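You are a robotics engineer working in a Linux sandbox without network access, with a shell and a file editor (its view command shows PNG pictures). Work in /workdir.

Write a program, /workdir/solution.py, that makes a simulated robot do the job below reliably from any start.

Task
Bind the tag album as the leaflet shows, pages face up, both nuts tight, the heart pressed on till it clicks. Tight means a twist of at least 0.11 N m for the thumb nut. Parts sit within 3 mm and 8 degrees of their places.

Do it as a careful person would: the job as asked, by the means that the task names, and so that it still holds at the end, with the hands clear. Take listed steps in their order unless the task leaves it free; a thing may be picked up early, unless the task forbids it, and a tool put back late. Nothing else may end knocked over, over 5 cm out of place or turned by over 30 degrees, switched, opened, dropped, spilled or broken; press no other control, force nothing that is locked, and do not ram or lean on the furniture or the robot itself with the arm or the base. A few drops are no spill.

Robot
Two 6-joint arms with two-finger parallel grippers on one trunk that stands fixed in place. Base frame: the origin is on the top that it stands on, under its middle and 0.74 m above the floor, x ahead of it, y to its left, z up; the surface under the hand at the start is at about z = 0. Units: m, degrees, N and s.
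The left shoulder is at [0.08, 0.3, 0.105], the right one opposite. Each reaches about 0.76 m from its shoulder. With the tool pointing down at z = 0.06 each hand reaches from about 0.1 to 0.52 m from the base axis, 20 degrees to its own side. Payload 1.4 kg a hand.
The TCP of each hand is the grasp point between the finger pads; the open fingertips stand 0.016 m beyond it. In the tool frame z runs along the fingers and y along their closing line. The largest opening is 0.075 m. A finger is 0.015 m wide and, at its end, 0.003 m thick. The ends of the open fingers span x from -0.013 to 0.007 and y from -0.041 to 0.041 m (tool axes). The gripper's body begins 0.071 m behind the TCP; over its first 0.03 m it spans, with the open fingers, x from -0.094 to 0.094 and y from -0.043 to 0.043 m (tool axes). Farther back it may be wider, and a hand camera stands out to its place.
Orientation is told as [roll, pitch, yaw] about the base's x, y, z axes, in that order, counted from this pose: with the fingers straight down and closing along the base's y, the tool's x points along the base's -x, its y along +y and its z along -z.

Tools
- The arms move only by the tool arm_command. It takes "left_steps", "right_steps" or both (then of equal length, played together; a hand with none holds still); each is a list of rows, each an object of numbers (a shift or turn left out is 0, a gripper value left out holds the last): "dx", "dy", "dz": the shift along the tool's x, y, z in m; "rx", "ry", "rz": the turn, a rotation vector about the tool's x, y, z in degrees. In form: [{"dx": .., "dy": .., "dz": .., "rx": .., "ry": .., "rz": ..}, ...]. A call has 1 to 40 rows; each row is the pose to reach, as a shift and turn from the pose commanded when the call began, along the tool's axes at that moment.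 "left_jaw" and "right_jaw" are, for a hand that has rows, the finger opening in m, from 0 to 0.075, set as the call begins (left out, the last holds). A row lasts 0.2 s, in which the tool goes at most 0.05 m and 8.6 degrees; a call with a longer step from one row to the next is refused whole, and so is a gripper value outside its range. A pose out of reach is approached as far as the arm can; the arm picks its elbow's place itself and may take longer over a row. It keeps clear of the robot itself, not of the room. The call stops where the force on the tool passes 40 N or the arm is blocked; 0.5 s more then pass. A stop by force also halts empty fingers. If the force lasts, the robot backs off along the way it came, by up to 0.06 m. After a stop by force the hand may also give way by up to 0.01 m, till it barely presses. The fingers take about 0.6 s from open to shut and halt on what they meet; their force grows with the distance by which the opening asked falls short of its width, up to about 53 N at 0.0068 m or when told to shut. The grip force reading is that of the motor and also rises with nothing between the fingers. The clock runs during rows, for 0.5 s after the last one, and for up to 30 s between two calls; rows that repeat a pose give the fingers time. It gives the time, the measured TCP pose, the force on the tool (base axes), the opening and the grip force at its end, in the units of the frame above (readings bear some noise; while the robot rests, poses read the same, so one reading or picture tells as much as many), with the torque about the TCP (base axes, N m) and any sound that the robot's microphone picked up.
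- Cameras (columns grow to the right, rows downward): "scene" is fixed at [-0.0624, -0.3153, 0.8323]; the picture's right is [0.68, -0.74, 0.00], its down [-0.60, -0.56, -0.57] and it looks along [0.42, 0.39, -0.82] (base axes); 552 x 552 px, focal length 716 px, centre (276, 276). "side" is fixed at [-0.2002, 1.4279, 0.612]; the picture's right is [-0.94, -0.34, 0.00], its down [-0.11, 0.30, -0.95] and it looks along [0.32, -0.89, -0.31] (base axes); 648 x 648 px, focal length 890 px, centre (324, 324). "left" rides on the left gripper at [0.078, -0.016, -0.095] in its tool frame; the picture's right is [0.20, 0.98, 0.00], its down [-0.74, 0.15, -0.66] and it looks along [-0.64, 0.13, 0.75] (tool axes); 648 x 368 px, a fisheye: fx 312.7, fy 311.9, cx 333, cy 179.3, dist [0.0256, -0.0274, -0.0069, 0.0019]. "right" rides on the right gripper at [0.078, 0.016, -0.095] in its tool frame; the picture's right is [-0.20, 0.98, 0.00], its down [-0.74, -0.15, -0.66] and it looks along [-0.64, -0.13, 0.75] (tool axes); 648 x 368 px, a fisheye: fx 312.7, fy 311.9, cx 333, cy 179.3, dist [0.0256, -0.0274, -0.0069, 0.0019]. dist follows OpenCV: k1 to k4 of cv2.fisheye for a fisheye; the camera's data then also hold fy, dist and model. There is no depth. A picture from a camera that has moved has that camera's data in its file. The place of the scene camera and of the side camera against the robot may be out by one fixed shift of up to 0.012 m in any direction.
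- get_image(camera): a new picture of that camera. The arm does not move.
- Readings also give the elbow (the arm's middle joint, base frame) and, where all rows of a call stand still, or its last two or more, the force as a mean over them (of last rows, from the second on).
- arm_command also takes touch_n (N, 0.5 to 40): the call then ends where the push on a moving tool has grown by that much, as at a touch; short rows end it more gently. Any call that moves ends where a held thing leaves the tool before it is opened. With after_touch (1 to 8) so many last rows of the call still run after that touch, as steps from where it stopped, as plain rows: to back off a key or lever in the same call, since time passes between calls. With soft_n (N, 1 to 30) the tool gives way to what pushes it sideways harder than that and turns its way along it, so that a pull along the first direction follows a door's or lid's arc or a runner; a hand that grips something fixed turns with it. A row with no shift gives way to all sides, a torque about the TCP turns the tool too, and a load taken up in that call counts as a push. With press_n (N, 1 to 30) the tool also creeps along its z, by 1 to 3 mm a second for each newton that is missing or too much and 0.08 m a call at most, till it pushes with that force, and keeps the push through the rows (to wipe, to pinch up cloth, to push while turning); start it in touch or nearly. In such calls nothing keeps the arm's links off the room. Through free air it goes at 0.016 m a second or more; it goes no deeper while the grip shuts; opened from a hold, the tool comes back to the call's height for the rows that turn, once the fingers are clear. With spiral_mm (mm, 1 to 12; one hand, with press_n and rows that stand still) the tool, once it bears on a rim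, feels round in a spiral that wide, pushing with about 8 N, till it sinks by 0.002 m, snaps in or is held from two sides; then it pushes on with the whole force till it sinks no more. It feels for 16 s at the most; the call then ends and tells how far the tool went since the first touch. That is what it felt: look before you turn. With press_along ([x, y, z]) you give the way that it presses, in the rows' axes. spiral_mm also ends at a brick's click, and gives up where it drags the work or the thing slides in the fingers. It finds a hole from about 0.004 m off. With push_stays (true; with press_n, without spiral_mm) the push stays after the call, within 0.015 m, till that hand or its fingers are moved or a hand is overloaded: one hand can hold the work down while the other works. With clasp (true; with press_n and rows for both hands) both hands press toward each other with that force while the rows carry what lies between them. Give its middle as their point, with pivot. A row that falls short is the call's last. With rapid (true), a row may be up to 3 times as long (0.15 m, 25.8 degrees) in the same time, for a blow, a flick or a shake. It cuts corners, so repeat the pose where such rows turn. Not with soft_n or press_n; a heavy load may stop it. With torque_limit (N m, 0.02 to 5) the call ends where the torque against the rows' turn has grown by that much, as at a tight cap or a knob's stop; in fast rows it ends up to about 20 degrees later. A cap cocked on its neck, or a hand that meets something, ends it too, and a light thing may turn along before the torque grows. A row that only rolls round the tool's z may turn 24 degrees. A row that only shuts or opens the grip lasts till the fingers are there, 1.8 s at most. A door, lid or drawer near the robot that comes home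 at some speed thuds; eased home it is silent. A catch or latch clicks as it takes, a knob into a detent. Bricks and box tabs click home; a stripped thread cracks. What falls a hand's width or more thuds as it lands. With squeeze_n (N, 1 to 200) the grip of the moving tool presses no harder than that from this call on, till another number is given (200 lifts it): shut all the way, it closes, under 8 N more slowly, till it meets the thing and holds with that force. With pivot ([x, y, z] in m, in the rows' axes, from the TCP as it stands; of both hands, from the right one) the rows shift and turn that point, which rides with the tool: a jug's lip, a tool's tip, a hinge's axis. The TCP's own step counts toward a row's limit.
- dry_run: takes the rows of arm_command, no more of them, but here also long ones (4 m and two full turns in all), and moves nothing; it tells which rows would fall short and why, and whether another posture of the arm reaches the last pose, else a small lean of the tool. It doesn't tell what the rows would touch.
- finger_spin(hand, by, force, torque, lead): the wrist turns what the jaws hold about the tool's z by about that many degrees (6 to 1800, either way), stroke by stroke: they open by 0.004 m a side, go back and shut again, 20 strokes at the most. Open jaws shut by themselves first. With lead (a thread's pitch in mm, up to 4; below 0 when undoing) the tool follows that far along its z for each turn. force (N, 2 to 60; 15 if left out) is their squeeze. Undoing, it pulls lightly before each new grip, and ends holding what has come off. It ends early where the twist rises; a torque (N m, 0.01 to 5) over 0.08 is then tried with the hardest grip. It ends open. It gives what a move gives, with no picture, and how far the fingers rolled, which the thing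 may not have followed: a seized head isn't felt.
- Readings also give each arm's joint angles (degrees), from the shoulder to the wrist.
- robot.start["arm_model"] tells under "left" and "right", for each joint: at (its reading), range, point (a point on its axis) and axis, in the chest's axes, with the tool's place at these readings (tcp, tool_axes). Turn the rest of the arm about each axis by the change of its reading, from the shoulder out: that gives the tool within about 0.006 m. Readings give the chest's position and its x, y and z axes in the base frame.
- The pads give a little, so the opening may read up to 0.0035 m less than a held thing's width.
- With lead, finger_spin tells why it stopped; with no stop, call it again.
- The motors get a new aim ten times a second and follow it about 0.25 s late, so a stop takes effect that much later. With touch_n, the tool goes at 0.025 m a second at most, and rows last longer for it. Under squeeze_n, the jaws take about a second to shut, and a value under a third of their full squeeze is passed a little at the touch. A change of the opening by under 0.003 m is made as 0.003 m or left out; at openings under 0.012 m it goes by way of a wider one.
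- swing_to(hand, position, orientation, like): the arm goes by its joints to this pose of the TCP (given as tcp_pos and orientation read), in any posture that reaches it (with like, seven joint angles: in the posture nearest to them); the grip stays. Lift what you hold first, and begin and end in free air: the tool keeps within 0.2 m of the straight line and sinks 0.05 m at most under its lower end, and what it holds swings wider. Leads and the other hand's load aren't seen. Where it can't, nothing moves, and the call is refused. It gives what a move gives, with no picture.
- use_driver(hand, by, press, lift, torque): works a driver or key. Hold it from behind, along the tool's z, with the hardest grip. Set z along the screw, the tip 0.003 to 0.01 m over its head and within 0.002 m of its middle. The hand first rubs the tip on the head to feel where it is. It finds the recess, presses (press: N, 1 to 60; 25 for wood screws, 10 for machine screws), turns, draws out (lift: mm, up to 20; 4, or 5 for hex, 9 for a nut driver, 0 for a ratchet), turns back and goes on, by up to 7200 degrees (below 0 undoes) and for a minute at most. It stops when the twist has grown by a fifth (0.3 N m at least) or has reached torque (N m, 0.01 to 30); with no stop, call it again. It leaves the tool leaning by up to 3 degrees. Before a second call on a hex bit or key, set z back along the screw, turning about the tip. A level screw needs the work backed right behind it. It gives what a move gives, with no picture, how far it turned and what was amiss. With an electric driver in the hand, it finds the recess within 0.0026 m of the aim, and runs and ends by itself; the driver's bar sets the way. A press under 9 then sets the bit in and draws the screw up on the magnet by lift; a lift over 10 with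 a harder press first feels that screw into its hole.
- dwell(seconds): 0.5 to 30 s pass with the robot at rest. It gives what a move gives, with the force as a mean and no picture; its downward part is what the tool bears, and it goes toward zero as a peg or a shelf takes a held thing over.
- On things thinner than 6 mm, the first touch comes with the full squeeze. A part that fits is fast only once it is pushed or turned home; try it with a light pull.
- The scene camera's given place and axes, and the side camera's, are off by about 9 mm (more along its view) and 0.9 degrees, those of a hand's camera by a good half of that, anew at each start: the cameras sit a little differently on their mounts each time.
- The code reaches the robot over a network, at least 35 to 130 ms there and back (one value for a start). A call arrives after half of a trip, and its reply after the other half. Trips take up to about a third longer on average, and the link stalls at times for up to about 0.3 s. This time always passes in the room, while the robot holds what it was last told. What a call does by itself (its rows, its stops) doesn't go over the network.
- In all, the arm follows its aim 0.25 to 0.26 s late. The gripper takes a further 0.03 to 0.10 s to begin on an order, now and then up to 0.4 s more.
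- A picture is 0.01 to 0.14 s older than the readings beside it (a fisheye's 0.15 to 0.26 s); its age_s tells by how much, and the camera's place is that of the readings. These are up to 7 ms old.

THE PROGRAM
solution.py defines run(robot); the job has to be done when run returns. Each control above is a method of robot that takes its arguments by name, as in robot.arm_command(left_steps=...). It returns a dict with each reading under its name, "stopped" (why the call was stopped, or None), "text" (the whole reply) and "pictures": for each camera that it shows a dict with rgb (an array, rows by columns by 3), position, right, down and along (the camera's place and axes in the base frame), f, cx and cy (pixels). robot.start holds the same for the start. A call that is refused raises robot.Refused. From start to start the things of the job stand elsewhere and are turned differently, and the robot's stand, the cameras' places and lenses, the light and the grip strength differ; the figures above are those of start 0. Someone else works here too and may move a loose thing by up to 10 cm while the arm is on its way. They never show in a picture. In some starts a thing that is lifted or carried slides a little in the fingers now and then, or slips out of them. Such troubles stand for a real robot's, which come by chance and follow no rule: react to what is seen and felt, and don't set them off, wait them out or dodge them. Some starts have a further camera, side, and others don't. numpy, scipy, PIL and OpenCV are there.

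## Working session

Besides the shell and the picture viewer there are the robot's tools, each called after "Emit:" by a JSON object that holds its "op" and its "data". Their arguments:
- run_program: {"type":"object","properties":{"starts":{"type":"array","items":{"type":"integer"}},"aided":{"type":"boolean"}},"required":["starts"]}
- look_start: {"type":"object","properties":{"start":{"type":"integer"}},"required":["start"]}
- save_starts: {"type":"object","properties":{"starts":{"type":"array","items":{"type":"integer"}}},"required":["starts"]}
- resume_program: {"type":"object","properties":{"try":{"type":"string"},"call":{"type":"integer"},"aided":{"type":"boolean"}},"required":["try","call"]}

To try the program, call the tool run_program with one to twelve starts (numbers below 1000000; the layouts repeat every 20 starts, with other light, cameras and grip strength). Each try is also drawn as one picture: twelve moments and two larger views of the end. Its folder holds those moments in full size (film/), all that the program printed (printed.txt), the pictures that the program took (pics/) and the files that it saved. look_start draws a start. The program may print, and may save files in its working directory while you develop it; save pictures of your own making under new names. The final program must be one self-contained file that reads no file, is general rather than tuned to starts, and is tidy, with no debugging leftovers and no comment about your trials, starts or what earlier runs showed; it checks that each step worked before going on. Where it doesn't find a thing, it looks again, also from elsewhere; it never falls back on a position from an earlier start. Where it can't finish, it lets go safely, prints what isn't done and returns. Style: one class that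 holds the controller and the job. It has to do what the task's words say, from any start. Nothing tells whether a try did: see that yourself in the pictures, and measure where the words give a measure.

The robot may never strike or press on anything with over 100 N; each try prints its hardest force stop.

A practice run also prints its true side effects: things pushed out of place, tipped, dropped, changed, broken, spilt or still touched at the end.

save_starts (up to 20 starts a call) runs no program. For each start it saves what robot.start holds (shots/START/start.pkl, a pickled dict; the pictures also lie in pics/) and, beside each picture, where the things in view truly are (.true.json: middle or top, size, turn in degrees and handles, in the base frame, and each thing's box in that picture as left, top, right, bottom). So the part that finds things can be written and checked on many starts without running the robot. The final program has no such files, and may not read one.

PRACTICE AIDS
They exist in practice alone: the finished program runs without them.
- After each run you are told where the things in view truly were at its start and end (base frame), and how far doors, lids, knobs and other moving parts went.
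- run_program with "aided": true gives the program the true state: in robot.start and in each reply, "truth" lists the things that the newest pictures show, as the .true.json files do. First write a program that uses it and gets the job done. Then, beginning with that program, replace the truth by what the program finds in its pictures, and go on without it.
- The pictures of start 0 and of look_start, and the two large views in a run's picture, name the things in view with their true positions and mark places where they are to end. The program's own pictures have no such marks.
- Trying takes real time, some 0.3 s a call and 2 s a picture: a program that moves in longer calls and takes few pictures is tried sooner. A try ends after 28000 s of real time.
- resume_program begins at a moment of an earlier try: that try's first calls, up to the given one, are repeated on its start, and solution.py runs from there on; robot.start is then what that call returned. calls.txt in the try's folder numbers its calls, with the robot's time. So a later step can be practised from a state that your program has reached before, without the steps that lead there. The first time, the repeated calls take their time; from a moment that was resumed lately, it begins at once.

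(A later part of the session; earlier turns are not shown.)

```bash
cd /workdir; cat src/d_arm.py; sed -n 1,430p src/e_job.py
```

```text
# ---------------------------------------------------------------- kinematics

JOINTS = [0, 1, 3, 4, 5, 6]  # the third of the seven readings is no joint

# How far the truth may lie from the readings: by offsets of the joints, of the
# tool and of the shoulder, and by the sag of four joints for each N m.
ERROR_SIGMA = np.r_[np.radians([2] * 6), sigma(4, 4, 1.2, 1.2), sigma(12, 8, 1.2, 2), [.01] * 4]


def make_chain(model, chest):
    axes = np.array(model['axis'])[JOINTS] @ chest[:3, :3].T
    tool = np.eye(4)
    tool[:3, :3] = Rotation.from_matrix(np.transpose(model['tool_axes'])).as_matrix()
    tool[:3, 3] = np.array(model['tcp']) * 1000
    return Record(axes=axes / norm(axes, axis=1)[:, None], tool=chest @ tool,
                  points=apply(chest, np.array(model['point'])[JOINTS] * 1000),
                  at=np.radians(model['at'])[JOINTS], limits=np.radians(model['range'])[JOINTS])


def forward(chain, joints):
    """The tool's pose in the base frame, how each joint moves it, and where the joints are."""
    pose, axes, points = np.eye(4), [], []
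    for axis, point, angle in zip(chain.axes, chain.points, joints - chain.at):
        axes.append(pose[:3, :3] @ axis)
        points.append(apply(pose, point))
        turn = twist(np.r_[0, 0, 0, axis * angle])
        turn[:3, 3] = point - turn[:3, :3] @ point
        pose = pose @ turn
    pose = pose @ chain.tool
    return pose, np.c_[np.cross(axes, pose[:3, 3] - points), axes].T, np.array(points)


def inverse(chain, pose):
    """The elbow-up joint angles for a pose in the base frame, or None. Limits are not checked."""
    joints = chain.at.copy()
    outward = pose[:3, 3] - chain.points[0]
    joints[0] = np.arctan2(outward[1], outward[0]) * chain.axes[0, 2]
    joints[5] += heading(pose @ inv(forward(chain, joints)[0])) * np.pi / 180 * np.sign(chain.axes[5, 2])
    for _ in range(25):
        reached, jacobian, _ = forward(chain, joints)
        miss = gap(reached, pose)
        if norm(miss[:3]) < .05 and norm(miss[3:]) < 1e-3:
            return (joints + np.pi) % (2 * np.pi) - np.pi
        change = np.linalg.lstsq(jacobian, miss, rcond=None)[0]
        joints += change / max(1, abs(change).max() / .4)
    return None


def leeway(chain, joints):
    """Degrees to the nearest limit of a joint. A nearly straight elbow counts as a limit."""
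    if joints is None:
        return -180
    room = np.degrees(np.minimum(joints - chain.limits[:, 0], chain.limits[:, 1] - joints))
    return min(room.min(), np.degrees(joints[2]) - 15)


def error_terms(chain, joints):
    """How each source of error listed in ERROR_SIGMA nudges the true tool from where it is read."""
    pose, jacobian, points = forward(chain, joints)
    masses = [((points[1] + points[2]) / 2, 1.2, 1), ((points[2] + points[3]) / 2, 1., 2),
              (points[4], .4, 3), (apply(pose, [0, 0, -120]), .9, 5)]
    loads = [sum(np.cross(place - points[k], [0, 0, -.00981 * mass]) @ jacobian[3:, k]
                 for place, mass, link in masses if link >= k) for k in range(1, 5)]
    shoulder = np.eye(6)
    shoulder[:3, 3:] = np.cross(np.eye(3), pose[:3, 3] - points[0]).T
    return np.c_[jacobian, np.kron(np.eye(2), pose[:3, :3]), shoulder, jacobian[:, 1:5] * loads]


# ------------------------------------------------------------------- the job

TIP = 17.  # how far the fingertips stand beyond the TCP
TRAVEL_HEIGHT = 100.  # of an empty hand's TCP, in the base frame
CLEARANCE = 13.  # under a load
OPEN_BY = (16, 9)  # how much wider than a part the fingers open to take it, if there is room and if not
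SQUEEZE = 15  # N
PRESS = 30  # N, at the most, on the heart
SHAKE = (.9, -.8, .7, -.6, .5, -.42, .34, -.26, .18, -.1, 0, 0, 0)  # degrees; lets the joints' friction go
DIPS = [(0, 0), (-.4, 0), (-.3, 1), (-.3, -1), (0, -1.8), (0, 1.8), (.6, 0), (-1.1, 0),  # offsets on the posts
        (-.9, .9), (-.9, -.9), (.5, .9), (.5, -.9), (0, 0)]
OPEN_PLACES = [frame(x, y) for x, y in product((45, 15, 75), (-85, 85, -115, 115))]  # to lay a part by
TRIES = 12  # for each step
FAR = (20, 14, 10, 6, 3, 2, 2)  # reaches of a fit, in pixels, for a part that may be well off
GUIDED = sigma(.5, 5, 6, .5)  # how a part may lie that the posts or the slot hold in place
THREADED = sigma(.15, 5, .5, .01)  # and a nut on its post
TIGHT = (.2, .14)  # N m beyond a free nut's twist: the aim, and the least that will do; 0.11 is asked for
JOINT_LAG = np.radians([.2, .35, .3, .3, .15, .1])  # by which friction holds moving joints back


def hand_points(opening):
    """Points on the fingers and on the front of the gripper and its camera, in the tool's frame."""
    ridges = fingers(opening) + [0, 0, TIP - FINGER_DEPTHS[0]]
    shares = np.linspace(0, 1, 5)[:, None, None, None, None]
    rings = ridges + shares * (np.roll(ridges, 1, 1) - ridges)
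    skin = rings[..., :-1, :] + shares[..., None] * np.diff(rings, axis=3)
    body = list(product(np.linspace(-96, 110, 12), np.linspace(-46, 46, 5), [-70]))
    return np.vstack([skin.reshape(-1, 3), body])


def grips(headings, depth, leans=(0,), shifts=(0,), middle=0.):
    """Poses of the tool on a part, plainest first, with the fingertips at a depth over its foot."""
    poses, hand = [], hand_points(0)
    for lean, shift, yaw in sorted(product(leans, shifts, headings), key=lambda g: 2 * abs(g[0]) + abs(g[1])):
        turned = frame(0, 0, 0, yaw, lean) @ DOWN
        pad = apply(turned, [0, 0, TIP - 3])
        poses.append(frame(middle - pad[0], shift - pad[1], depth - apply(turned, hand)[:, 2].min()) @ turned)
    return poses


def free_grips(part, start, choice, opening, height):
    """Those grips, numbered and deepest first, that still get a hold when raised clear of the things around."""
    hand, free = hand_points(opening), []
    for number, grip in enumerate(choice):
        points = apply(start @ grip, hand)
        rise = max(0, .6 + (height(points) - points[:, 2]).max())
        if rise < part.play:
            free.append((round(rise), number, inv(start) @ raised(start, rise) @ grip))
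    return [entry[1:] for entry in sorted(free)]


def either_way(*values):
    return [0] + [sign * value for value, sign in product(values, (-1, 1))]


def make_part(name, shape, pose, width, marks, **traits):
    """A loose part. It has grips to fit it with, and spare grips to take it to one of its stands."""
    usual = dict(rest=np.eye(4),  # how it lies on a level top
                 headings=range(-180, 180, 10),  # at which it is sought
                 spread=sigma(4, 2, 2, 5),  # how far it may be from where it is expected
                 slide=sigma(1.5, 1.5, 3, 2),  # how far it may slide in the fingers
                 blur=0,  # a slide that is too small to tell
                 play=3,  # how much higher than planned it may be gripped
                 glimpsed=False,  # whether it has only been seen from afar
                 likely=[],  # poses that it may have fallen into
                 missed=[])  # poses at which it turned out not to be
    return Record(name=name, shape=shape, pose=pose, width=width, marks=marks, **{**usual, **traits})


def make_strips():
    """The last strip is held by its upper half: the fingers may not reach under it on the stack."""
    shape, leans = strip_shape(), either_way(12, 24)
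    stands = [place @ frame(yaw=yaw) for yaw, place in product((0, 180), STRIP_SEATS)]
    stands += [place @ frame(yaw=yaw) for yaw, place in product((0, 180, 90, -90), OPEN_PLACES)]
    return [make_part('spine strip', shape, seat, 16, POSTS * [0, 1, 0], headings=range(-90, 90, 5), play=2.5 - depth,
                      grips=grips((90, -90), depth, leans, either_way(14)),
                      spare=grips((90, -90), depth, leans, either_way(14, 28, 42)), stands=stands)
            for seat, depth in zip(STRIP_SEATS, (-2.5, -2.5, -2.5, .5))]


def make_sheets():
    choice = grips((90, -90), -2, either_way(12, 24), either_way(20, 38))
    traits = dict(play=3.8, grips=choice, spare=choice,
                  stands=[seat @ frame(yaw=yaw) for yaw, seat in product((0, 90, -90, 180), SHEET_SEATS)])
    shapes = {name + ' page': sheet_shape(colour, 3.5, tag_marks(tags)) for name, (colour, tags) in PAGES.items()}
    shapes['front cover'] = sheet_shape(KRAFT, COVER_LABEL, [(put(box(5.7, 9.2), *SLOT), DARK)])
    return [make_part(name, shape, seat, 56, POSTS, **traits) for (name, shape), seat in zip(shapes.items(), SHEET_SEATS)]


def make_nuts():
    around, shape = range(-180, 180, 30), nut_shape()
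    traits = dict(headings=[0], spread=sigma(4, .4, 1, .01), slide=sigma(.4, 1.5, 1, .01), blur=.8,
                  grips=grips(around, 3), spare=grips(around, 3, (0, -12, -24)),
                  stands=[place @ frame(yaw=yaw) for place, yaw in product(OPEN_PLACES, either_way(90))])
    return [make_part('thumb nut', shape, None, 20, np.zeros((1, 3)), twists=[], **traits) for _ in POSTS]


def make_heart():
    return make_part('heart', heart_shape(), None, 28, np.array([[0, 3.5, -PEG], [0, -3.5, -PEG]]),
                     rest=HEART_REST, spread=sigma(4, .5, 2, 12), slide=sigma(.6, 1.2, 3, 2), blur=1,
                     grips=grips((0, 180), 2, either_way(13, 26), middle=5),
                     spare=grips((0, 180), 2, either_way(13, 26, 39), middle=5),
                     stands=[place @ frame(yaw=yaw) @ HEART_REST
                             for place, yaw in product(OPEN_PLACES, either_way(45, 90))])


def paced(poses, stride):
    """Rows through these poses, eased in and out, at most a stride apart."""
    steps = [gap(a, b) for a, b in zip(poses, poses[1:])]
    marks = np.cumsum([0] + [max(norm(s[:3]) / stride, np.degrees(norm(s[3:])) / 7.5, 1e-3) for s in steps])
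    count = int(np.ceil(marks[-1] * np.pi / 2))
    places = np.interp(marks[-1] * (1 - np.cos(np.arange(1, count) * np.pi / count)) / 2, marks, range(len(poses)))
    return [nudge(poses[int(place)], steps[int(place)] * (place % 1)) for place in places] + poses[-1:]


def shaken(pose, size):
    """Rows that rock the tool about its TCP, less and less."""
    axis = pose[:3, :3] @ [1, 1, 0] + [0, 0, 1.5]
    return [nudge(pose, np.r_[0, 0, 0, axis * np.radians(angle * size)]) for angle in SHAKE]


def misfit(part, goal):
    """How far the part's holes or its peg lie beside those of the goal, and how far above them."""
    miss = apply(part.pose, part.marks) - apply(goal, part.marks)
    return norm(miss[:, :2], axis=1).max(), miss[abs(miss[:, 2]).argmax(), 2]


def hangs(part):
    """How high the higher of a flat part's holes is."""
    return apply(part.pose, part.marks)[:, 2].max()


def footprint(part, margin):
    """A grid over the part's ground plan and a margin around it."""
    half = np.max([abs(block.outline).max(0) for block in part.shape], 0) + margin
    return lift(np.array(list(product(*(np.linspace(-side, side, int(side / 2) + 2) for side in half)))), 0)


def coincides(part, other):
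    """Whether a part would take up much the same room as another of its kind."""
    inside = abs(apply(inv(other.pose) @ part.pose, footprint(part, 0))) < footprint(other, 3).max(0) + [0, 0, 5.5]
    return inside.all(1).mean() > .45


def dropped(part, plan, height):
    """The pose in which a part comes to rest over a place of the ground plan, given the height of things."""
    patch = footprint(part, -3)
    x, y, z = linprog([0, 0, 1], -patch - [0, 0, 1], -height(apply(plan, patch)), bounds=(None, None)).x
    return plan @ frame(z=z, pitch=-np.degrees(np.arctan(x)), roll=np.degrees(np.arctan(y))) @ part.rest


class Setback(Exception):
    """A step has not worked."""


def posture(arm, read):
    joints = inverse(arm.chain, read)
    if joints is None:
        raise Setback('a place is out of reach')
    return joints


class AlbumBinder:
    """Holds the robot, what is known of the kit, and the steps of the job."""

    def __init__(self, robot):
        self.robot = robot
        chest = frame(*np.array(robot.start['chest position']) * 1000)
        chest[:3, :3] = np.transpose(robot.start['chest axes'])
        self.arms = [Record(name=name, side=side, chain=make_chain(robot.start['arm_model'][name], chest),
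                            mount=None, held=None, grip=None, source=None, engaged=None, parked=False,
                            sightings=[], errors=np.zeros(len(ERROR_SIGMA)), free_twists=[.07] * 5)
                     for name, side in (('left', 1), ('right', -1))]
        self.take_readings(robot.start)
        for arm in self.arms:
            arm.aim = arm.read
        self.origin = None  # the board's pose in the base frame
        self.clicked = False

        self.board = Record(shape=board_shape(), pose=np.eye(4))
        self.nest = Record(shape=nest_shape(), pose=NEST)
        self.fixed = [self.board, self.nest, Record(shape=fittings_shape(), pose=np.eye(4))]
        self.back = Record(shape=sheet_shape(KRAFT, 3.5, tag_marks(PAGES['green'][1]), False), pose=NEST)
        self.posts = Record(shape=posts_shape(), pose=NEST)
        self.strips, self.sheets, self.nuts, self.heart = make_strips(), make_sheets(), make_nuts(), make_heart()
        self.cover = self.sheets[-1]
        self.things = [*self.fixed, self.back, self.posts, *self.strips, *self.sheets, *self.nuts, self.heart]

    # ---- where the hands are

    def take_readings(self, reply):
        for arm in self.arms:
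            roll, pitch, yaw = reply[arm.name + '_orientation']
            arm.read = frame(*np.array(reply[arm.name + '_tcp_pos']) * 1000, yaw, pitch, roll) @ DOWN
            arm.joints = np.radians(reply[arm.name + '_joint angles'])[JOINTS]
            arm.opening = reply[arm.name + '_gripper_width'] * 1000

    def learn(self, arm, tool):
        """Learns from a sighting of the tool how the arm's readings err."""
        terms, error = error_terms(arm.chain, arm.joints), gap(arm.read, self.origin @ tool)
        arm.sightings.append(Record(joints=arm.joints, terms=terms, error=error))
        noise = sigma(.7, .5, .15, .2)
        slopes = np.vstack([seen.terms / noise[:, None] for seen in arm.sightings])
        errors = np.concatenate([seen.error / noise for seen in arm.sightings])
        arm.errors = np.linalg.solve(slopes.T @ slopes + np.diag(ERROR_SIGMA ** -2), slopes.T @ errors)

    def reading_error(self, arm, joints):
        """The learnt error, and near the last sighting also what that left unexplained."""
        error = error_terms(arm.chain, joints) @ arm.errors
        for last in arm.sightings[-1:]:
            nearness = np.exp(-norm(np.degrees(joints - last.joints) / 40) ** 2)
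            error += nearness * (last.error - last.terms @ arm.errors)
        return error

    def tool(self, arm):
        """Where the tool truly is."""
        return inv(self.origin) @ nudge(arm.read, self.reading_error(arm, arm.joints))

    def as_read(self, arm, tool):
        """What the readings will be with the tool truly at this pose."""
        true = self.origin @ tool
        read = nudge(true, -self.reading_error(arm, arm.joints))
        for _ in range(2):
            read = nudge(true, -self.reading_error(arm, posture(arm, read)))
        return read

    # ---- moving

    @staticmethod
    def rows(arm, poses):
        """The poses as steps from the aim. Turns go on past half a circle."""
        steps = [np.zeros(6)]
        for pose in poses:
            step = untwist(inv(arm.aim) @ pose) * np.repeat([.001, 180 / np.pi], 3)
            if norm(step[3:] - steps[-1][3:]) > 180:
                step[3:] *= 1 - 360 / norm(step[3:])
            steps.append(step)
        return {arm.name + '_steps': [dict(zip(('dx', 'dy', 'dz', 'rx', 'ry', 'rz'), s.tolist())) for s in steps[1:]]}

    def command(self, arm, poses, opening=None, **options):
        """Runs through poses given as readings. Gives the last reply."""
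        if opening is not None:
            options[arm.name + '_jaw'] = min(opening, 75) / 1000
        arm.parked = False
        for first in range(0, len(poses), 40):
            some = poses[first:first + 40]
            reply = self.robot.arm_command(**self.rows(arm, some), **options)
            self.take_readings(reply)
            self.clicked |= any(sound in (reply.get('heard') or '') for sound in ('snap', 'click'))
            if reply['stopped']:
                arm.aim = arm.read
                break
            arm.aim = some[-1]
        return reply

    def over(self, arm, read):
        """A pose at travel height over this one, leaning outward as far as reach demands."""
        pose = raised(read, max(0, TRAVEL_HEIGHT - read[2, 3]))
        outward = (read[:3, 3] - arm.chain.points[0]) * [1, 1, 0]
        axis = np.cross(outward, [0, 0, 1]) / norm(outward)
        for lean in range(0, 40, 4):
            leaning = nudge(pose, np.r_[0, 0, 0, axis * np.radians(lean)])
            if leeway(arm.chain, inverse(arm.chain, leaning)) > 2:
                return leaning
        raise Setback('a place is out of reach')

    def route(self, arm, read):
        """Poses up from where the hand is, across by the joints, and down to a pose."""
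        start, end = (posture(arm, self.over(arm, pose)) for pose in (arm.aim, read))
        across = [forward(arm.chain, joints)[0] for joints in np.linspace(start, end, 10)]
        return [arm.aim, *(raised(pose, max(0, TRAVEL_HEIGHT - pose[2, 3])) for pose in across), read]

    def settle(self, arm, poses, shake, opening=None, free=True):
        """Runs through the poses and rocks to rest. In free air, the next move makes up for what it ends short."""
        reply = self.command(arm, poses + shaken(poses[-1], shake), opening)
        if reply['stopped']:
            raise Setback(f"the {arm.name} arm was stopped: {reply['stopped']}")
        short = gap(arm.aim, arm.read)
        arm.aim = nudge(arm.aim, free * short * (1 if norm(short[:3]) > 2.5 else .5))

    def travel(self, arm, read, opening=None):
        """Takes the tool over the kit to a pose given as a reading."""
        self.settle(arm, paced(self.route(arm, read), 36), .8, opening)

    def carry(self, arm, tool):
        """Takes the tool to a true pose, with its load a finger's width over whatever lies on the way."""
        read, height = self.as_read(arm, tool), self.terrain(arm.held, 12)
        load = np.vstack([hand_points(arm.held.width), apply(inv(arm.grip), footprint(arm.held, 0))])
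        poses, needs = [], []
        for joints in np.linspace(posture(arm, arm.aim), posture(arm, read), 40):
            poses.append(forward(arm.chain, joints)[0])
            points = apply(inv(self.origin) @ nudge(poses[-1], self.reading_error(arm, joints)), load)
            needs.append(poses[-1][2, 3] + CLEARANCE + (np.maximum(height(points), NUT_HEIGHT) - points[:, 2]).max())
        places = np.array(poses)[:, :2, 3]
        levels = [np.max(needs - norm(places - place, axis=1)) for place in places]
        across = [raised(pose, level - pose[2, 3]) for pose, level in zip(poses, levels)]
        self.settle(arm, paced([arm.aim, *across, read], 20), .8)

    def approach(self, arm, tool, stride):
        return paced([arm.aim, self.as_read(arm, tool)], stride)

    def move(self, arm, tool, shake=1., stride=8):
        """Takes the tool straight to a true pose near by."""
        self.settle(arm, self.approach(arm, tool, stride), shake)

    def guide(self, arm, goal, stride=2):
        """Takes the held part straight to a pose where it may touch something, and looks."""
        self.settle(arm, self.approach(arm, goal @ arm.grip, stride), .6, free=False)
        self.look(arm)

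    def push(self, arm):
        """Presses straight down, ever harder, till it clicks, and lets up."""
        start = arm.aim
        for depth in np.arange(3, 6 + 2 * PRESS, 3):
            reply = self.command(arm, shaken(raised(start, -depth), .4))
            if self.clicked or reply['stopped'] or reply[arm.name + '_force'][2] > PRESS:
                break
        self.command(arm, paced([arm.aim, start], 6))

    def park(self, arm):
        if not arm.parked:
            self.travel(arm, frame(270, 390 * arm.side, 165, 15 * arm.side, -12) @ DOWN)
            arm.parked = True

    def clear_for(self, arm):
        for other in self.arms:
            if other is not arm:
                self.park(other)

    # ---- seeing

    def known(self, *without):
        return [t for t in self.things if t.pose is not None and not any(t is other for other in without)]

    def picture(self, arm):
        """A view from the arm's camera. The first clear one also tells how the camera sits on the tool."""
        view = make_view(self.robot.get_image(camera=arm.name)['pictures'][arm.name])
        if arm.mount is None:
            mount, share = fit_fingers(view, inv(arm.read) @ view.pose, arm.opening)
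            if share < .6:
                raise Setback(f'the {arm.name} camera does not show the fingers clearly')
            arm.mount = mount
        hide_hand(view, arm.mount, arm.opening)
        return view

    def locate(self, arm, view, near, unsure=None):
        """Corrects the view's pose by the things at rest, of which one may have been moved. Tells if it worked."""
        def settle_on(pose):
            view.pose = pose
            if arm.held:
                arm.held.pose = pose @ inv(arm.mount) @ inv(arm.grip)

        resting, expected, fixed = self.known(arm.held, unsure), view.pose, len(self.fixed)
        for rough in (False, True) if near else (True,):
            settle_on(expected)
            if rough:
                settle_on(inv(fit_patches(view, resting)) @ expected)
            spread = CAMERA_SIGMA if rough else sigma(3, 3, .6, .6)
            shift, agree, visible = fit(view, self.known(), resting, view.pose, spread, (7, 4, 2.5, 2))
            trusted = np.arange(len(resting)) != fixed + np.argmax(visible[fixed:] - 1.8 * agree[fixed:])
            if (agree[trusted].sum() > max(17, .55 * visible[trusted].sum())
                    and agree[:fixed].sum() > .4 * visible[:fixed].sum() - 4):
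                settle_on(inv(shift) @ view.pose)
                return True
        settle_on(expected)
        return False

    def look(self, arm, unsure=None):
        """A picture that tells where the tool is, and how a held part sits in it."""
        view = self.picture(arm)
        view.pose = self.tool(arm) @ arm.mount
        if arm.held and arm.opening < arm.held.width - 6:
            raise Setback(f'the {arm.held.name} is not in the fingers')
        if not self.locate(arm, view, len(arm.sightings) > 1, unsure):
            raise Setback(f'the {arm.name} camera cannot make out the kit')
        self.learn(arm, view.pose @ inv(arm.mount))
        if arm.held:
            self.check_grip(arm, view)
        return view

    def check_grip(self, arm, view):
        """Sees whether the held part has slid. A small part's distance from the camera tells little."""
        part, expected = arm.held, arm.held.pose
        if not (self.follow(view, part) or self.refit(view, part, .3 * part.slide, (3, 2), .35)):
            raise Setback(f'the {part.name} has shifted in the fingers')
        slid, ray = gap(expected, part.pose), expected[:3, 3] - view.pose[:3, 3]
        if norm(np.cross(slid[:3], ray)) / norm(ray) + 12 * norm(slid[3:]) < part.blur:
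            part.pose = expected
        arm.grip = inv(part.pose) @ view.pose @ inv(arm.mount)

    def refit(self, view, part, spread, reaches=(10, 6, 3, 2, 2), least=.55):
        """Corrects a part's pose by the picture. Gives the share of its edges that agree, if it is there."""
        shift, (agree,), (visible,) = fit(view, self.known(), [part], part.pose, spread, reaches)
        if agree < least * max(visible, 14):
            return 0
        part.pose = shift @ part.pose
        return agree / visible

    def follow(self, view, part):
        """Like refit, for a part that may have slid or tipped."""
        return self.refit(view, part, part.slide, (5, 3, 2, 2)) or self.refit(view, part, 3.3 * part.slide, FAR)

    def see(self, view, part):
        """Like refit, for a loose part. One that rests on the board or on a seat is taken to lie just so."""
        share = self.refit(view, part, part.spread)
        if not share or hue_miss(view, self.known(), part) > (.25 if part is self.heart else .15):
            return 0
        ground_plan = part.pose @ inv(part.rest)
        for level in (0, SEAT):
            if tilt(ground_plan) < 3 and abs(ground_plan[2, 3] - level) < 1.6:
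                part.pose = frame(*ground_plan[:2, 3], level, heading(ground_plan)) @ part.rest
                self.refit(view, part, sigma(2, .02, .02, 2), (4, 2))
        return share

    def find_board(self):
        album = self.nest.shape + self.back.shape
        for (x, y, yaw), arm in product(((300, 250, -70), (260, 130, -40), (360, 330, -50)), self.arms):
            self.travel(arm, frame(x, y * arm.side, 150, yaw * arm.side, -6) @ DOWN, 75)
            try:
                view = self.picture(arm)
            except Setback:
                continue
            camera = view.pose = arm.read @ arm.mount
            for pose in spot(view, album, frame(z=11), range(-40, 41, 8), [], overhead(350, 0, 600, 900, 2.5)):
                view.pose = NEST @ inv(pose) @ camera
                if self.locate(arm, view, False):
                    yaw = heading(camera @ inv(view.pose))
                    x, y, _ = camera[:3, 3] - apply(frame(yaw=yaw), view.pose[:3, 3])
                    self.origin = frame(x, y, 11, yaw)
```

```bash
cd /workdir; sed -n 430,922p src/e_job.py; cat src/f_run.py
```

```text
                    self.origin = frame(x, y, 11, yaw)
                    self.learn(arm, view.pose @ inv(arm.mount))
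                    return
            self.park(arm)
        raise Setback('the kit board is nowhere to be seen')

    def scan(self, arm, place, parts, anywhere=True):
        """Takes the arm to where its camera has a place of the board well in view, and seeks these parts."""
        toward = apply(self.origin, [*place, 0]) - arm.chain.points[0]
        yaw = np.degrees(np.arctan2(toward[1], toward[0]))
        radius = np.clip(norm(toward[:2]) - 30, 190, 370)
        x, y, _ = arm.chain.points[0] + apply(frame(yaw=yaw), [radius, 0, 0])
        try:
            self.clear_for(arm)
            self.travel(arm, self.over(arm, frame(max(x, 200), y, 135, yaw) @ DOWN), 75)
            view = self.look(arm, *parts[:1])
        except Setback:
            return False
        return all([self.search(view, part, anywhere) for part in parts])

    @staticmethod
    def choose(part, poses, judge):
        """Gives the part that pose, as corrected by the judge, which is judged best, or none. Tells the verdict."""
        verdicts = [(0, None)]
        for part.pose in poses:
            verdicts.append((judge(), part.pose))
        verdict, part.pose = max(verdicts, key=lambda one: one[0])
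        return verdict

    def search(self, view, part, anywhere=True):
        """Seeks a part in this picture, on the board and on top of other things. Tells whether it was found."""
        def judge():
            share = self.see(view, part)
            base = apply(part.pose, footprint(part, -3))
            sunk = np.percentile(height(base) - base[:, 2], 65) > 2.5
            double = any(t.shape is part.shape and coincides(part, t) for t in self.known(part))
            doubts = sum(norm(gap(pose, part.pose)[:3]) < 3 for pose in part.missed)
            return 0 if share < .62 or sunk or double or part.pose[0, 3] > 156 else share * .8 ** doubts

        height, camera, poses = self.terrain(part), view.pose[:3, 3], list(part.likely)
        poses += [] if part.pose is None else [part.pose]
        for masks in [self.known(part, self.board)] + [[]] * anywhere:
            for pose in spot(view, part.shape, part.rest, part.headings, masks, overhead(0, 0, 380, 620, 1.5)):
                plan = pose @ inv(part.rest)
                for level in (-11, 0, SEAT, 15, 22, 29, 36):
                    x, y, _ = plan[:3, 3] + (camera - plan[:3, 3]) * level / (camera[2] - part.shape[-1].high)
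                    place = frame(x, y, 0, heading(plan))
                    lying = dropped(part, place, height)
                    if abs(lying[2, 3] - part.rest[2, 3] - level) < 4.5:
                        poses.append(lying)
                    if level == 0 and tilt(lying @ inv(part.rest)) > 2:
                        poses.append(pose)
        part.glimpsed = True
        return self.choose(part, poses, judge) > 0

    def survey(self, parts, anywhere=True):
        """Looks over the board, from one place after another, till all these parts are found."""
        for places in (((40, 90), (20, -40)), ((-70, 170), (110, 0), (-90, -20), (90, 210))):
            for arm, (x, y) in product(self.arms, places):
                missing = [part for part in parts if part.pose is None]
                if missing or len(arm.sightings) < 2:
                    self.scan(arm, (x, y * arm.side), missing, anywhere)

    def seek(self, part):
        """Finds a lost part, first around the hand that was at work, and makes sure of it from near by."""
        for arm in self.arms:
            if part.pose is None and not arm.parked:
                self.scan(arm, self.tool(arm)[:2, 3], [part])
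        self.survey([part])
        found = part.pose
        if found is None:
            raise Setback(f'the {part.name} is nowhere to be seen')
        for arm in sorted(self.arms, key=lambda arm: -arm.side * (self.origin @ found)[1, 3]):
            part.pose = found
            if self.scan(arm, found[:2, 3], [part]) and norm(gap(found, part.pose)[:2]) < 40:
                part.glimpsed = False
                return
        part.missed = [*part.missed, found]
        raise Setback(f'the {part.name} is not where it was seen')

    # ---- planning

    def terrain(self, part, margin=1):
        """A function that tells how high the things, other than this part, stand around given points."""
        area = overhead(0, 0, 400, 660, 1)
        drawing = draw(area, self.known(part))
        heights = cv2.dilate(drawing.heights[drawing.faces], np.ones((2 * margin + 1,) * 2))

        def height(points):
            leaflet = (points[:, 0] - 160) * 1.4
            beside = np.where(abs(points[:, 1]) > 305, 95, -11)
            kit = pick(heights, project(area, apply(inv(area.pose), points)), -11)
            return np.max([kit, leaflet, beside], 0)
        return height

    def free_stands(self, part):
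        """Those of its stands where nothing else is in the part's way."""
        height, patch = self.terrain(part), footprint(part, 11)
        return [stand for stand in part.stands
                if height(apply(stand, patch)).max() < (stand @ inv(part.rest))[2, 3] + .5]

    def reaches(self, arm, tool, room):
        """Whether the arm has this many degrees to spare at a pose and just above it."""
        try:
            read = self.as_read(arm, tool)
            return all(leeway(arm.chain, posture(arm, raised(read, up))) > room for up in (0, 25))
        except Setback:
            return False

    def keeps_clear(self, arm, tool, opening):
        """Whether the way to a pose, and a little around it, keeps the robot clear of itself."""
        self.clear_for(arm)
        read, margin = self.as_read(arm, tool), 6 + max(0, opening - arm.opening) / 2
        try:
            poses = self.route(arm, read)[1:]
        except Setback:
            return False
        around = [frame(-6) @ read, read @ frame(y=margin), read @ frame(y=-margin)]
        poses += around + [raised(pose, 30) for pose in around]
        return 'every row is in reach' in self.robot.dry_run(**self.rows(arm, poses))['text']

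    def sweep(self, arm, seat):
        """The longest run of headings, clockwise, through which the arm can roll the tool over a nut's seat."""
        def tool(yaw):
            return seat @ frame(z=24, yaw=yaw) @ DOWN

        outward = apply(self.origin, seat[:3, 3]) - arm.chain.points[0]
        middle = np.degrees(np.arctan2(outward[1], outward[0])) - heading(self.origin)
        runs = groupby(middle - 7.5 * np.arange(-15, 16), lambda yaw: self.reaches(arm, tool(yaw), 2))
        run = max((list(yaws) for reached, yaws in runs if reached), key=len, default=[])
        while run and not all(self.keeps_clear(arm, tool(yaw), 36) for yaw in (run[0], run[len(run) // 2], run[-1])):
            run = run[2:-2]
        return np.array(run)

    def way(self, part, start, ends, choice, arms, openings=None, height=None):
        """An arm, a grip, an opening and one of the ends with which the part can be carried from the start."""
        height, tried = height or self.terrain(part), set()
        for opening in openings or np.add(part.width, OPEN_BY):
            free = free_grips(part, start, choice, opening, height)
            for room, (number, grip), arm in product((12, 4), free[:80], arms):
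                if (arm.name, number) in tried or not self.reaches(arm, start @ grip, room):
                    continue
                end = next((end for end in ends if self.reaches(arm, end @ grip, room)), None)
                if end is not None:
                    if all(self.keeps_clear(arm, place @ grip, opening) for place in (start, end)):
                        return Record(arm=arm, grip=grip, opening=opening, end=end)
                    tried.add((arm.name, number))
        return None

    # ---- handling

    def take(self, part, way, rise=22):
        """Looks at the part once more, grips it and lifts it."""
        if way is None:
            raise Setback(f'the {part.name} is out of reach')
        arm, grip = way.arm, way.grip
        self.travel(arm, self.as_read(arm, raised(part.pose @ grip, 25)), way.opening)
        for _ in range(5):
            view = self.look(arm)
            if not self.see(view, part):
                part.missed = [*part.missed, part.pose]
                self.search(view, part)
                raise Setback(f'the {part.name} is not where it was seen')
            miss = untwist(inv(self.tool(arm)) @ part.pose @ grip)
            if norm(miss[:2]) < 1.2 and abs(miss[2]) < .7:
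                break
            self.move(arm, part.pose @ grip, .8)
        self.command(arm, [arm.aim] * 6, 0, squeeze_n=SQUEEZE)
        tool = self.tool(arm)
        middle = apply(inv(tool) @ part.pose, apply(grip, [0, 0, TIP - 3]))
        arm.held, arm.source, arm.engaged = part, part.pose, None if rise else part.pose
        arm.grip = inv(part.pose) @ tool @ frame(y=middle[1])  # the fingers have centred it
        if rise:
            self.move(arm, raised(tool, rise))
        self.look(arm)

    def release(self, arm, place, spread):
        """Opens the fingers a little, lifts them clear and checks on the part."""
        part, arm.held = arm.held, None
        self.command(arm, [arm.aim] * 4, part.width + 12)
        self.move(arm, raised(self.tool(arm), 35), .5, 12)
        self.check(arm, part, place, spread)

    def check(self, arm, part, place, spread):
        """Sees how a part lies that should be at this place, within the spread."""
        part.pose = place
        view = self.look(arm, part)
        if not (self.choose(part, [place, *part.likely], lambda: self.refit(view, part, spread, (6, 4, 3, 2, 2))) > .65
                or self.choose(part, [place], lambda: self.refit(view, part, spread, FAR) or self.follow(view, part))
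                or self.search(view, part)):
            raise Setback(f'the {part.name} is not where it was put')

    def lay_by(self, arm, stand):
        """Puts the held part down on a stand."""
        lowest = apply(stand @ arm.grip, hand_points(arm.held.width + 12))[:, 2].min()
        down = raised(stand @ arm.grip, max(.5, 1 - lowest))
        self.carry(arm, raised(down, 15))
        self.command(arm, self.approach(arm, down, 4) + [self.as_read(arm, down)] * 2, touch_n=6)
        self.release(arm, stand, arm.held.spread)

    def shove(self, part, distance=40):
        """Pushes a part that cannot be gripped, with the shut fingers, toward where there is room."""
        height, foot, choices = self.terrain(part), apply(part.pose, footprint(part, -1)), []
        for yaw in heading(part.pose) + np.arange(0, 360, 90):
            course = frame(*part.pose[:2, 3], 0, yaw)
            shifts = np.linspace(0, distance, 11)[:, None] * course[:3, 0]
            ahead = [(height(foot + shift) - foot[:, 2]).max() for shift in shifts]
            clutter = np.mean(height(apply(part.pose, footprint(part, 10)) + shifts[-1]) != 0)
            edge = apply(inv(course), foot)
            behind = course @ frame(*edge[edge[:, 0] < edge[:, 0].min() + 2].mean(0) - [8, 0, 0])
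            if max(ahead) < max(0, ahead[0]) + 2.5:
                choices.append((clutter, behind, shifts))
        for _, behind, shifts in sorted(choices, key=lambda choice: choice[0]):
            way = self.way(part, behind, [behind @ frame(distance)], grips((90, -90), 0, either_way(12, 24)), self.arms,
                           [0], lambda points: np.max([height(points + shift) for shift in shifts], 0))
            if way:
                arm, part.glimpsed = way.arm, True
                self.travel(arm, self.as_read(arm, raised(behind @ way.grip, 30)), 0)
                self.look(arm)
                self.move(arm, behind @ way.grip)
                self.command(arm, self.approach(arm, way.end @ way.grip, 6), touch_n=12)
                self.move(arm, raised(frame(*-shifts[1]) @ self.tool(arm), 30), .5)
                return

    def fetch(self, part, ends, arms):
        """Takes the part with a grip that suits one of the ends, by way of a stand if need be."""
        way = self.way(part, part.pose, ends, part.grips, arms)
        if way is None:
            suitable = (s for s in self.free_stands(part) if self.way(part, s, ends, part.grips, arms))
            for stand in islice(suitable, 8):
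                detour = self.way(part, part.pose, [stand], part.spare, self.arms)
                if detour:
                    self.take(part, detour)
                    self.lay_by(detour.arm, stand)
                    way = self.way(part, part.pose, ends, part.grips, arms)
                    break
            else:
                self.shove(part)
        self.take(part, way)
        return way.arm, way.end

    def bring(self, arm, goal):
        """Carries the held part to a little above the goal, and looks."""
        self.carry(arm, raised(goal, 10) @ arm.grip)
        return self.look(arm)

    def align(self, arm, goal, within=.6):
        """Brings the held part to the goal, in free air."""
        for attempt in range(8):
            self.move(arm, goal @ arm.grip)
            self.look(arm)
            beside, above = misfit(arm.held, goal)
            if beside < within + .06 * attempt and abs(above) < 1.3:
                return
        raise Setback(f'the {arm.held.name} does not come to rest over its place')

    def insert(self, arm, hover, drop, enough):
        """Aligns the held part in the air and lowers it, till it has gone down far enough to be in."""
        for _ in range(4):
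            self.align(arm, hover)
            self.guide(arm, raised(hover, -drop))
            if misfit(arm.held, hover)[1] < -enough:
                return
            self.move(arm, raised(self.tool(arm), 6), .5)
        raise Setback(f'the {arm.held.name} does not go into its place')

    def thread(self, arm, goal):
        """Dips the held part past the posts' ledge. Where it catches, it is lifted and dipped a little aside."""
        over, under = (raised(goal, LEDGE + rise - goal[2, 3]) for rise in (2.5, -5.5))
        for number, (x, y) in enumerate(DIPS):
            if hangs(arm.held) < LEDGE - 1.2:
                return
            if number:
                self.guide(arm, frame(x, y) @ over)
            self.guide(arm, frame(x, y) @ under)
        raise Setback(f'the {arm.held.name} catches on the posts')

    def lower(self, arm, goal, floor):
        """Slides the held part down the posts, till it lies or the fingertips are down to the floor."""
        for _ in range(3):
            tips = apply(goal @ arm.grip, hand_points(arm.held.width))[:, 2].min()
            low = raised(goal, max(0, floor - tips))
            if abs(misfit(arm.held, low)[1]) > 2.2:
                self.guide(arm, low, 4)

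    def press(self, part, goal, height):
        """Presses with the shut fingers on the top, at this height, of a part that is almost home."""
        way = self.way(part, goal, [goal], grips(either_way(45, 90), height, (0, -12, -24)), self.arms, [0])
        if way is None:
            raise Setback(f'the {part.name} is out of reach')
        arm, touch = way.arm, way.grip
        over = raised(goal @ touch, max(0, misfit(part, goal)[1]) + 2)
        self.travel(arm, self.as_read(arm, raised(over, 15)), 0)
        self.look(arm, part)
        self.move(arm, over)
        self.push(arm)
        self.move(arm, raised(goal @ touch, 38), .5)
        self.command(arm, [arm.aim] * 3, 45)
        self.check(arm, part, goal, GUIDED)

    def start_thread(self, arm, tip):
        """Sets the held nut on a post's tip. Once the thread has taken it, lifting it would lift the album."""
        self.bring(arm, raised(tip, 10))
        self.align(arm, raised(tip, 10), .7)
        arm.engaged = tip
        for _ in range(3):
            self.guide(arm, raised(tip, -1.5))
            beside, above = misfit(arm.held, tip)
            if beside < 1.6 and above < 2:
                break

    def roll(self, arm, seat, headings, heights):
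        """Rows that roll the tool over a nut's seat, each ahead by what the joints' friction holds back."""
        reads = [self.as_read(arm, seat @ frame(z=z, yaw=yaw) @ DOWN) for yaw, z in zip(headings, heights)]
        joints = np.array([posture(arm, read) for read in reads])
        ahead = JOINT_LAG * np.tanh(np.gradient(np.degrees(joints), axis=0) / .15)
        return [nudge(read, forward(arm.chain, at)[1] @ step) for read, at, step in zip(reads, joints, ahead)]

    def straddle(self, arm, nut, seat, yaw):
        """Brings the open fingers round a nut on its post, with their tips above the cover's label."""
        for attempt in range(6):
            view, before = self.look(arm, nut), nut.pose
            nut.pose = seat @ frame(z=(inv(seat) @ before)[2, 3])
            if not self.refit(view, nut, THREADED, (8, 5, 3, 2, 2)):
                nut.pose = None
                raise Setback('the thumb nut has come off its post')
            tool = seat @ frame(z=TIP + max(nut.pose[2, 3] - seat[2, 3] + 4, COVER_LABEL + 1.8), yaw=yaw) @ DOWN
            miss = gap(self.tool(arm), tool)
            if norm(miss[:2]) < 1.3 + .1 * attempt and abs(miss[2]) < 1.1 + .1 * attempt:
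                return
            self.move(arm, tool, .8)
        raise Setback('the fingers do not come to rest round the thumb nut')

    def stroke(self, arm, nut, seat, headings, length=40):
        """Turns the gripped nut, so many rows at a time, till it holds; lets go and rolls back.

        Gives the twists with which it has held, beyond that of a free nut.
        """
        height, twists = self.tool(arm)[2, 3] - seat[2, 3], []
        rows = self.roll(arm, seat, headings, height - np.linspace(.3, 1, len(headings)))
        for done in range(length, len(rows) + length, length):
            reply = self.command(arm, rows[done - length:done])
            reading, free = reply[arm.name + '_wrist_torque'][2], np.median(arm.free_twists)
            if reading > free + .09:
                twists.append(reading - free)
            else:
                arm.free_twists.append(reading)
            if reply['stopped'] or len(twists) == 3:
                break
        arm.held = None
        self.command(arm, [arm.aim] * 3, nut.width + 14)
        if reply['stopped']:
            raise Setback(f"the {arm.name} arm was stopped: {reply['stopped']}")
        back = headings[:done][::-1]
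        self.settle(arm, self.roll(arm, seat, back, height + 3 * np.sin(np.linspace(.1, np.pi, len(back))) ** .3), .8)
        return twists

    # ---- the steps

    def stack(self, part, level):
        """Puts a strip or a sheet on the posts, with its foot at this height."""
        is_strip = part.width < 20
        places = [frame(POSTS[0, 0], 0, level, yaw) for yaw in (0, 180)] if is_strip else [frame(z=level)]
        ends = [self.posts.pose @ place for place in places]
        goal, lying = min(ends, key=lambda end: misfit(part, end)[0]), min(level + 4, LEDGE - 1)
        if misfit(part, goal)[0] > 3 or hangs(part) > POST_TOP - 3:
            arm, goal = self.fetch(part, ends, self.arms)
            caught = [raised(goal, LEDGE - level - abs(roll) * .7) @ frame(roll=roll) for roll in (0, 7, -7)]
            part.likely = [goal, raised(goal, POST_TOP - level), *caught]
            hover = raised(goal, POST_TOP + 2.5 - level)
            self.bring(arm, hover)
            self.insert(arm, hover, 7.2, 4.5)
        elif hangs(part) > lying:
            way = self.way(part, part.pose, [goal], part.grips, self.arms)
            self.take(part, way, 0)
            arm = way.arm
        else:
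            arm = None
        if arm:
            arm.engaged = goal
            self.thread(arm, goal)
            self.lower(arm, goal, level + 6 if is_strip else level - 3)
            self.release(arm, goal, GUIDED)
        if misfit(part, goal)[0] > 2.5 or hangs(part) > lying:
            raise Setback(f'the {part.name} does not lie flat on the stack')
        part.pose = goal if is_strip else frame(*part.pose[:2, 3], level, heading(part.pose))

    def fasten(self, nut, post):
        """Sets a nut on a post and screws it down till it is tight."""
        seat = frame(*apply(self.posts.pose, post)[:2], STACK_TOP)
        sweeps = {arm.name: self.sweep(arm, seat) for arm in self.arms}
        arms = sorted(self.arms, key=lambda arm: -len(sweeps[arm.name]))
        arms = [arm for arm in arms if len(sweeps[arm.name]) > max(6, .6 * len(sweeps[arms[0].name]))]
        if not arms:
            raise Setback('the post is out of reach')
        if misfit(nut, seat)[0] < 3:
            arm, headings = arms[0], sweeps[arms[0].name]
            self.clear_for(arm)
            self.travel(arm, self.as_read(arm, nut.pose @ frame(z=45, yaw=headings[0]) @ DOWN), nut.width + 14)
        else:
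            arm, _ = self.fetch(nut, [seat @ frame(yaw=yaw) for yaw in (0, 90, -90, 180)], arms)
            headings = sweeps[arm.name]
            arm.grip = frame(yaw=headings[0] - heading(arm.grip @ DOWN)) @ arm.grip  # the nut is round
            nut.likely = [raised(seat, rise) for rise in (POST_TOP - 1 - STACK_TOP, 3, 0)]
            self.start_thread(arm, nut.likely[0])
            self.stroke(arm, nut, seat, headings)
        for _ in range(500 // len(headings)):
            self.straddle(arm, nut, seat, headings[0])
            height, tries = misfit(nut, seat)[1], len(nut.twists) // 3
            if height < 2 and tries and np.mean(sorted(nut.twists)[-3:]) >= np.interp(tries, (2, 5), TIGHT):
                self.move(arm, raised(self.tool(arm), 35), .5, 12)
                return
            near = height < 3
            self.command(arm, [arm.aim] * 6, 0, squeeze_n=45 + 6 * tries if near else SQUEEZE)
            twists = self.stroke(arm, nut, seat, headings, 3 if near else 40)
            nut.twists = nut.twists + twists if near else []
        raise Setback('the thumb nut does not come tight')

    def pin(self, heart):
        """Sets the heart's peg into the cover's slot and presses it on."""
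        slot = frame(*SLOT, SHEET + COVER_LABEL)
        goal = self.cover.pose @ slot
        if misfit(heart, goal)[0] > 3 or misfit(heart, goal)[1] > PEG - 1.5:
            arm, _ = self.fetch(heart, [goal], self.arms)
            self.refit(self.bring(arm, raised(goal, PEG + 6)), self.cover, sigma(1, .3, .3, 1), (4, 3, 2))
            goal, self.clicked = self.cover.pose @ slot, False
            heart.likely = [goal, raised(goal, 3)]
            self.insert(arm, raised(goal, PEG + 3), 8, 4.6)
            arm.engaged = goal
            self.command(arm, [arm.aim] * 3, 0, squeeze_n=55)
            self.push(arm)
            self.release(arm, goal, GUIDED)
        if not self.clicked:
            self.press(heart, goal, HEART_HEIGHT)
        beside, above = misfit(heart, goal)
        if not self.clicked or beside > 2.5 or above > 2.5:
            raise Setback('the heart has not clicked home')

    def recover(self):
        """Frees the hands and lifts them. A part that is on its posts or in its slot is let go there."""
        for arm in self.arms:
            part = arm.held
            if part and arm.opening < part.width - 6:
                arm.held = part.pose = None
            elif part and arm.engaged is not None:
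                self.release(arm, arm.engaged, GUIDED)
            elif part:
                stands = [s for s in self.free_stands(part) if self.reaches(arm, s @ arm.grip, 3)]
                self.lay_by(arm, (stands + [arm.source])[0])
            if arm.read[2, 3] < TRAVEL_HEIGHT - 30:
                self.travel(arm, self.over(arm, arm.aim))

    def persist(self, step, part, *details):
        """Tries a step till it has worked."""
        for attempt in range(TRIES):
            try:
                if attempt:
                    self.recover()
                if part.pose is None or part.glimpsed:
                    self.seek(part)
                return step(part, *details)
            except (Setback, self.robot.Refused) as setback:
                print(f'Setback: {setback}.')
        raise Setback(f'the {part.name} could not be put in its place')

    def withdraw(self):
        """Lets go of whatever is held and takes both hands aside."""
        for _ in range(TRIES):
            try:
                self.recover()
                for arm in self.arms:
                    self.park(arm)
                return
            except (Setback, self.robot.Refused) as setback:
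                print(f'Setback: {setback}.')

    def run(self):
        steps = []
        for number, (strip, sheet) in enumerate(zip(self.strips, self.sheets)):
            level = SHEET + number * (STRIP + SHEET)
            steps += [(self.stack, strip, level), (self.stack, sheet, level + STRIP)]
        steps += [(self.fasten, nut, post) for nut, post in zip(self.nuts, POSTS)] + [(self.pin, self.heart)]
        try:
            self.find_board()
            self.survey([*self.nuts, self.heart], False)
            while steps:
                self.persist(*steps[0])
                del steps[0]
        except (Setback, self.robot.Refused) as setback:
            print(f'Stopping: {setback}.')
        self.withdraw()
        print('Not in place: ' + ', '.join(step[1].name for step in steps) + '.' if steps else 'The album is bound.')



def run(robot):
    AlbumBinder(robot).run()
```

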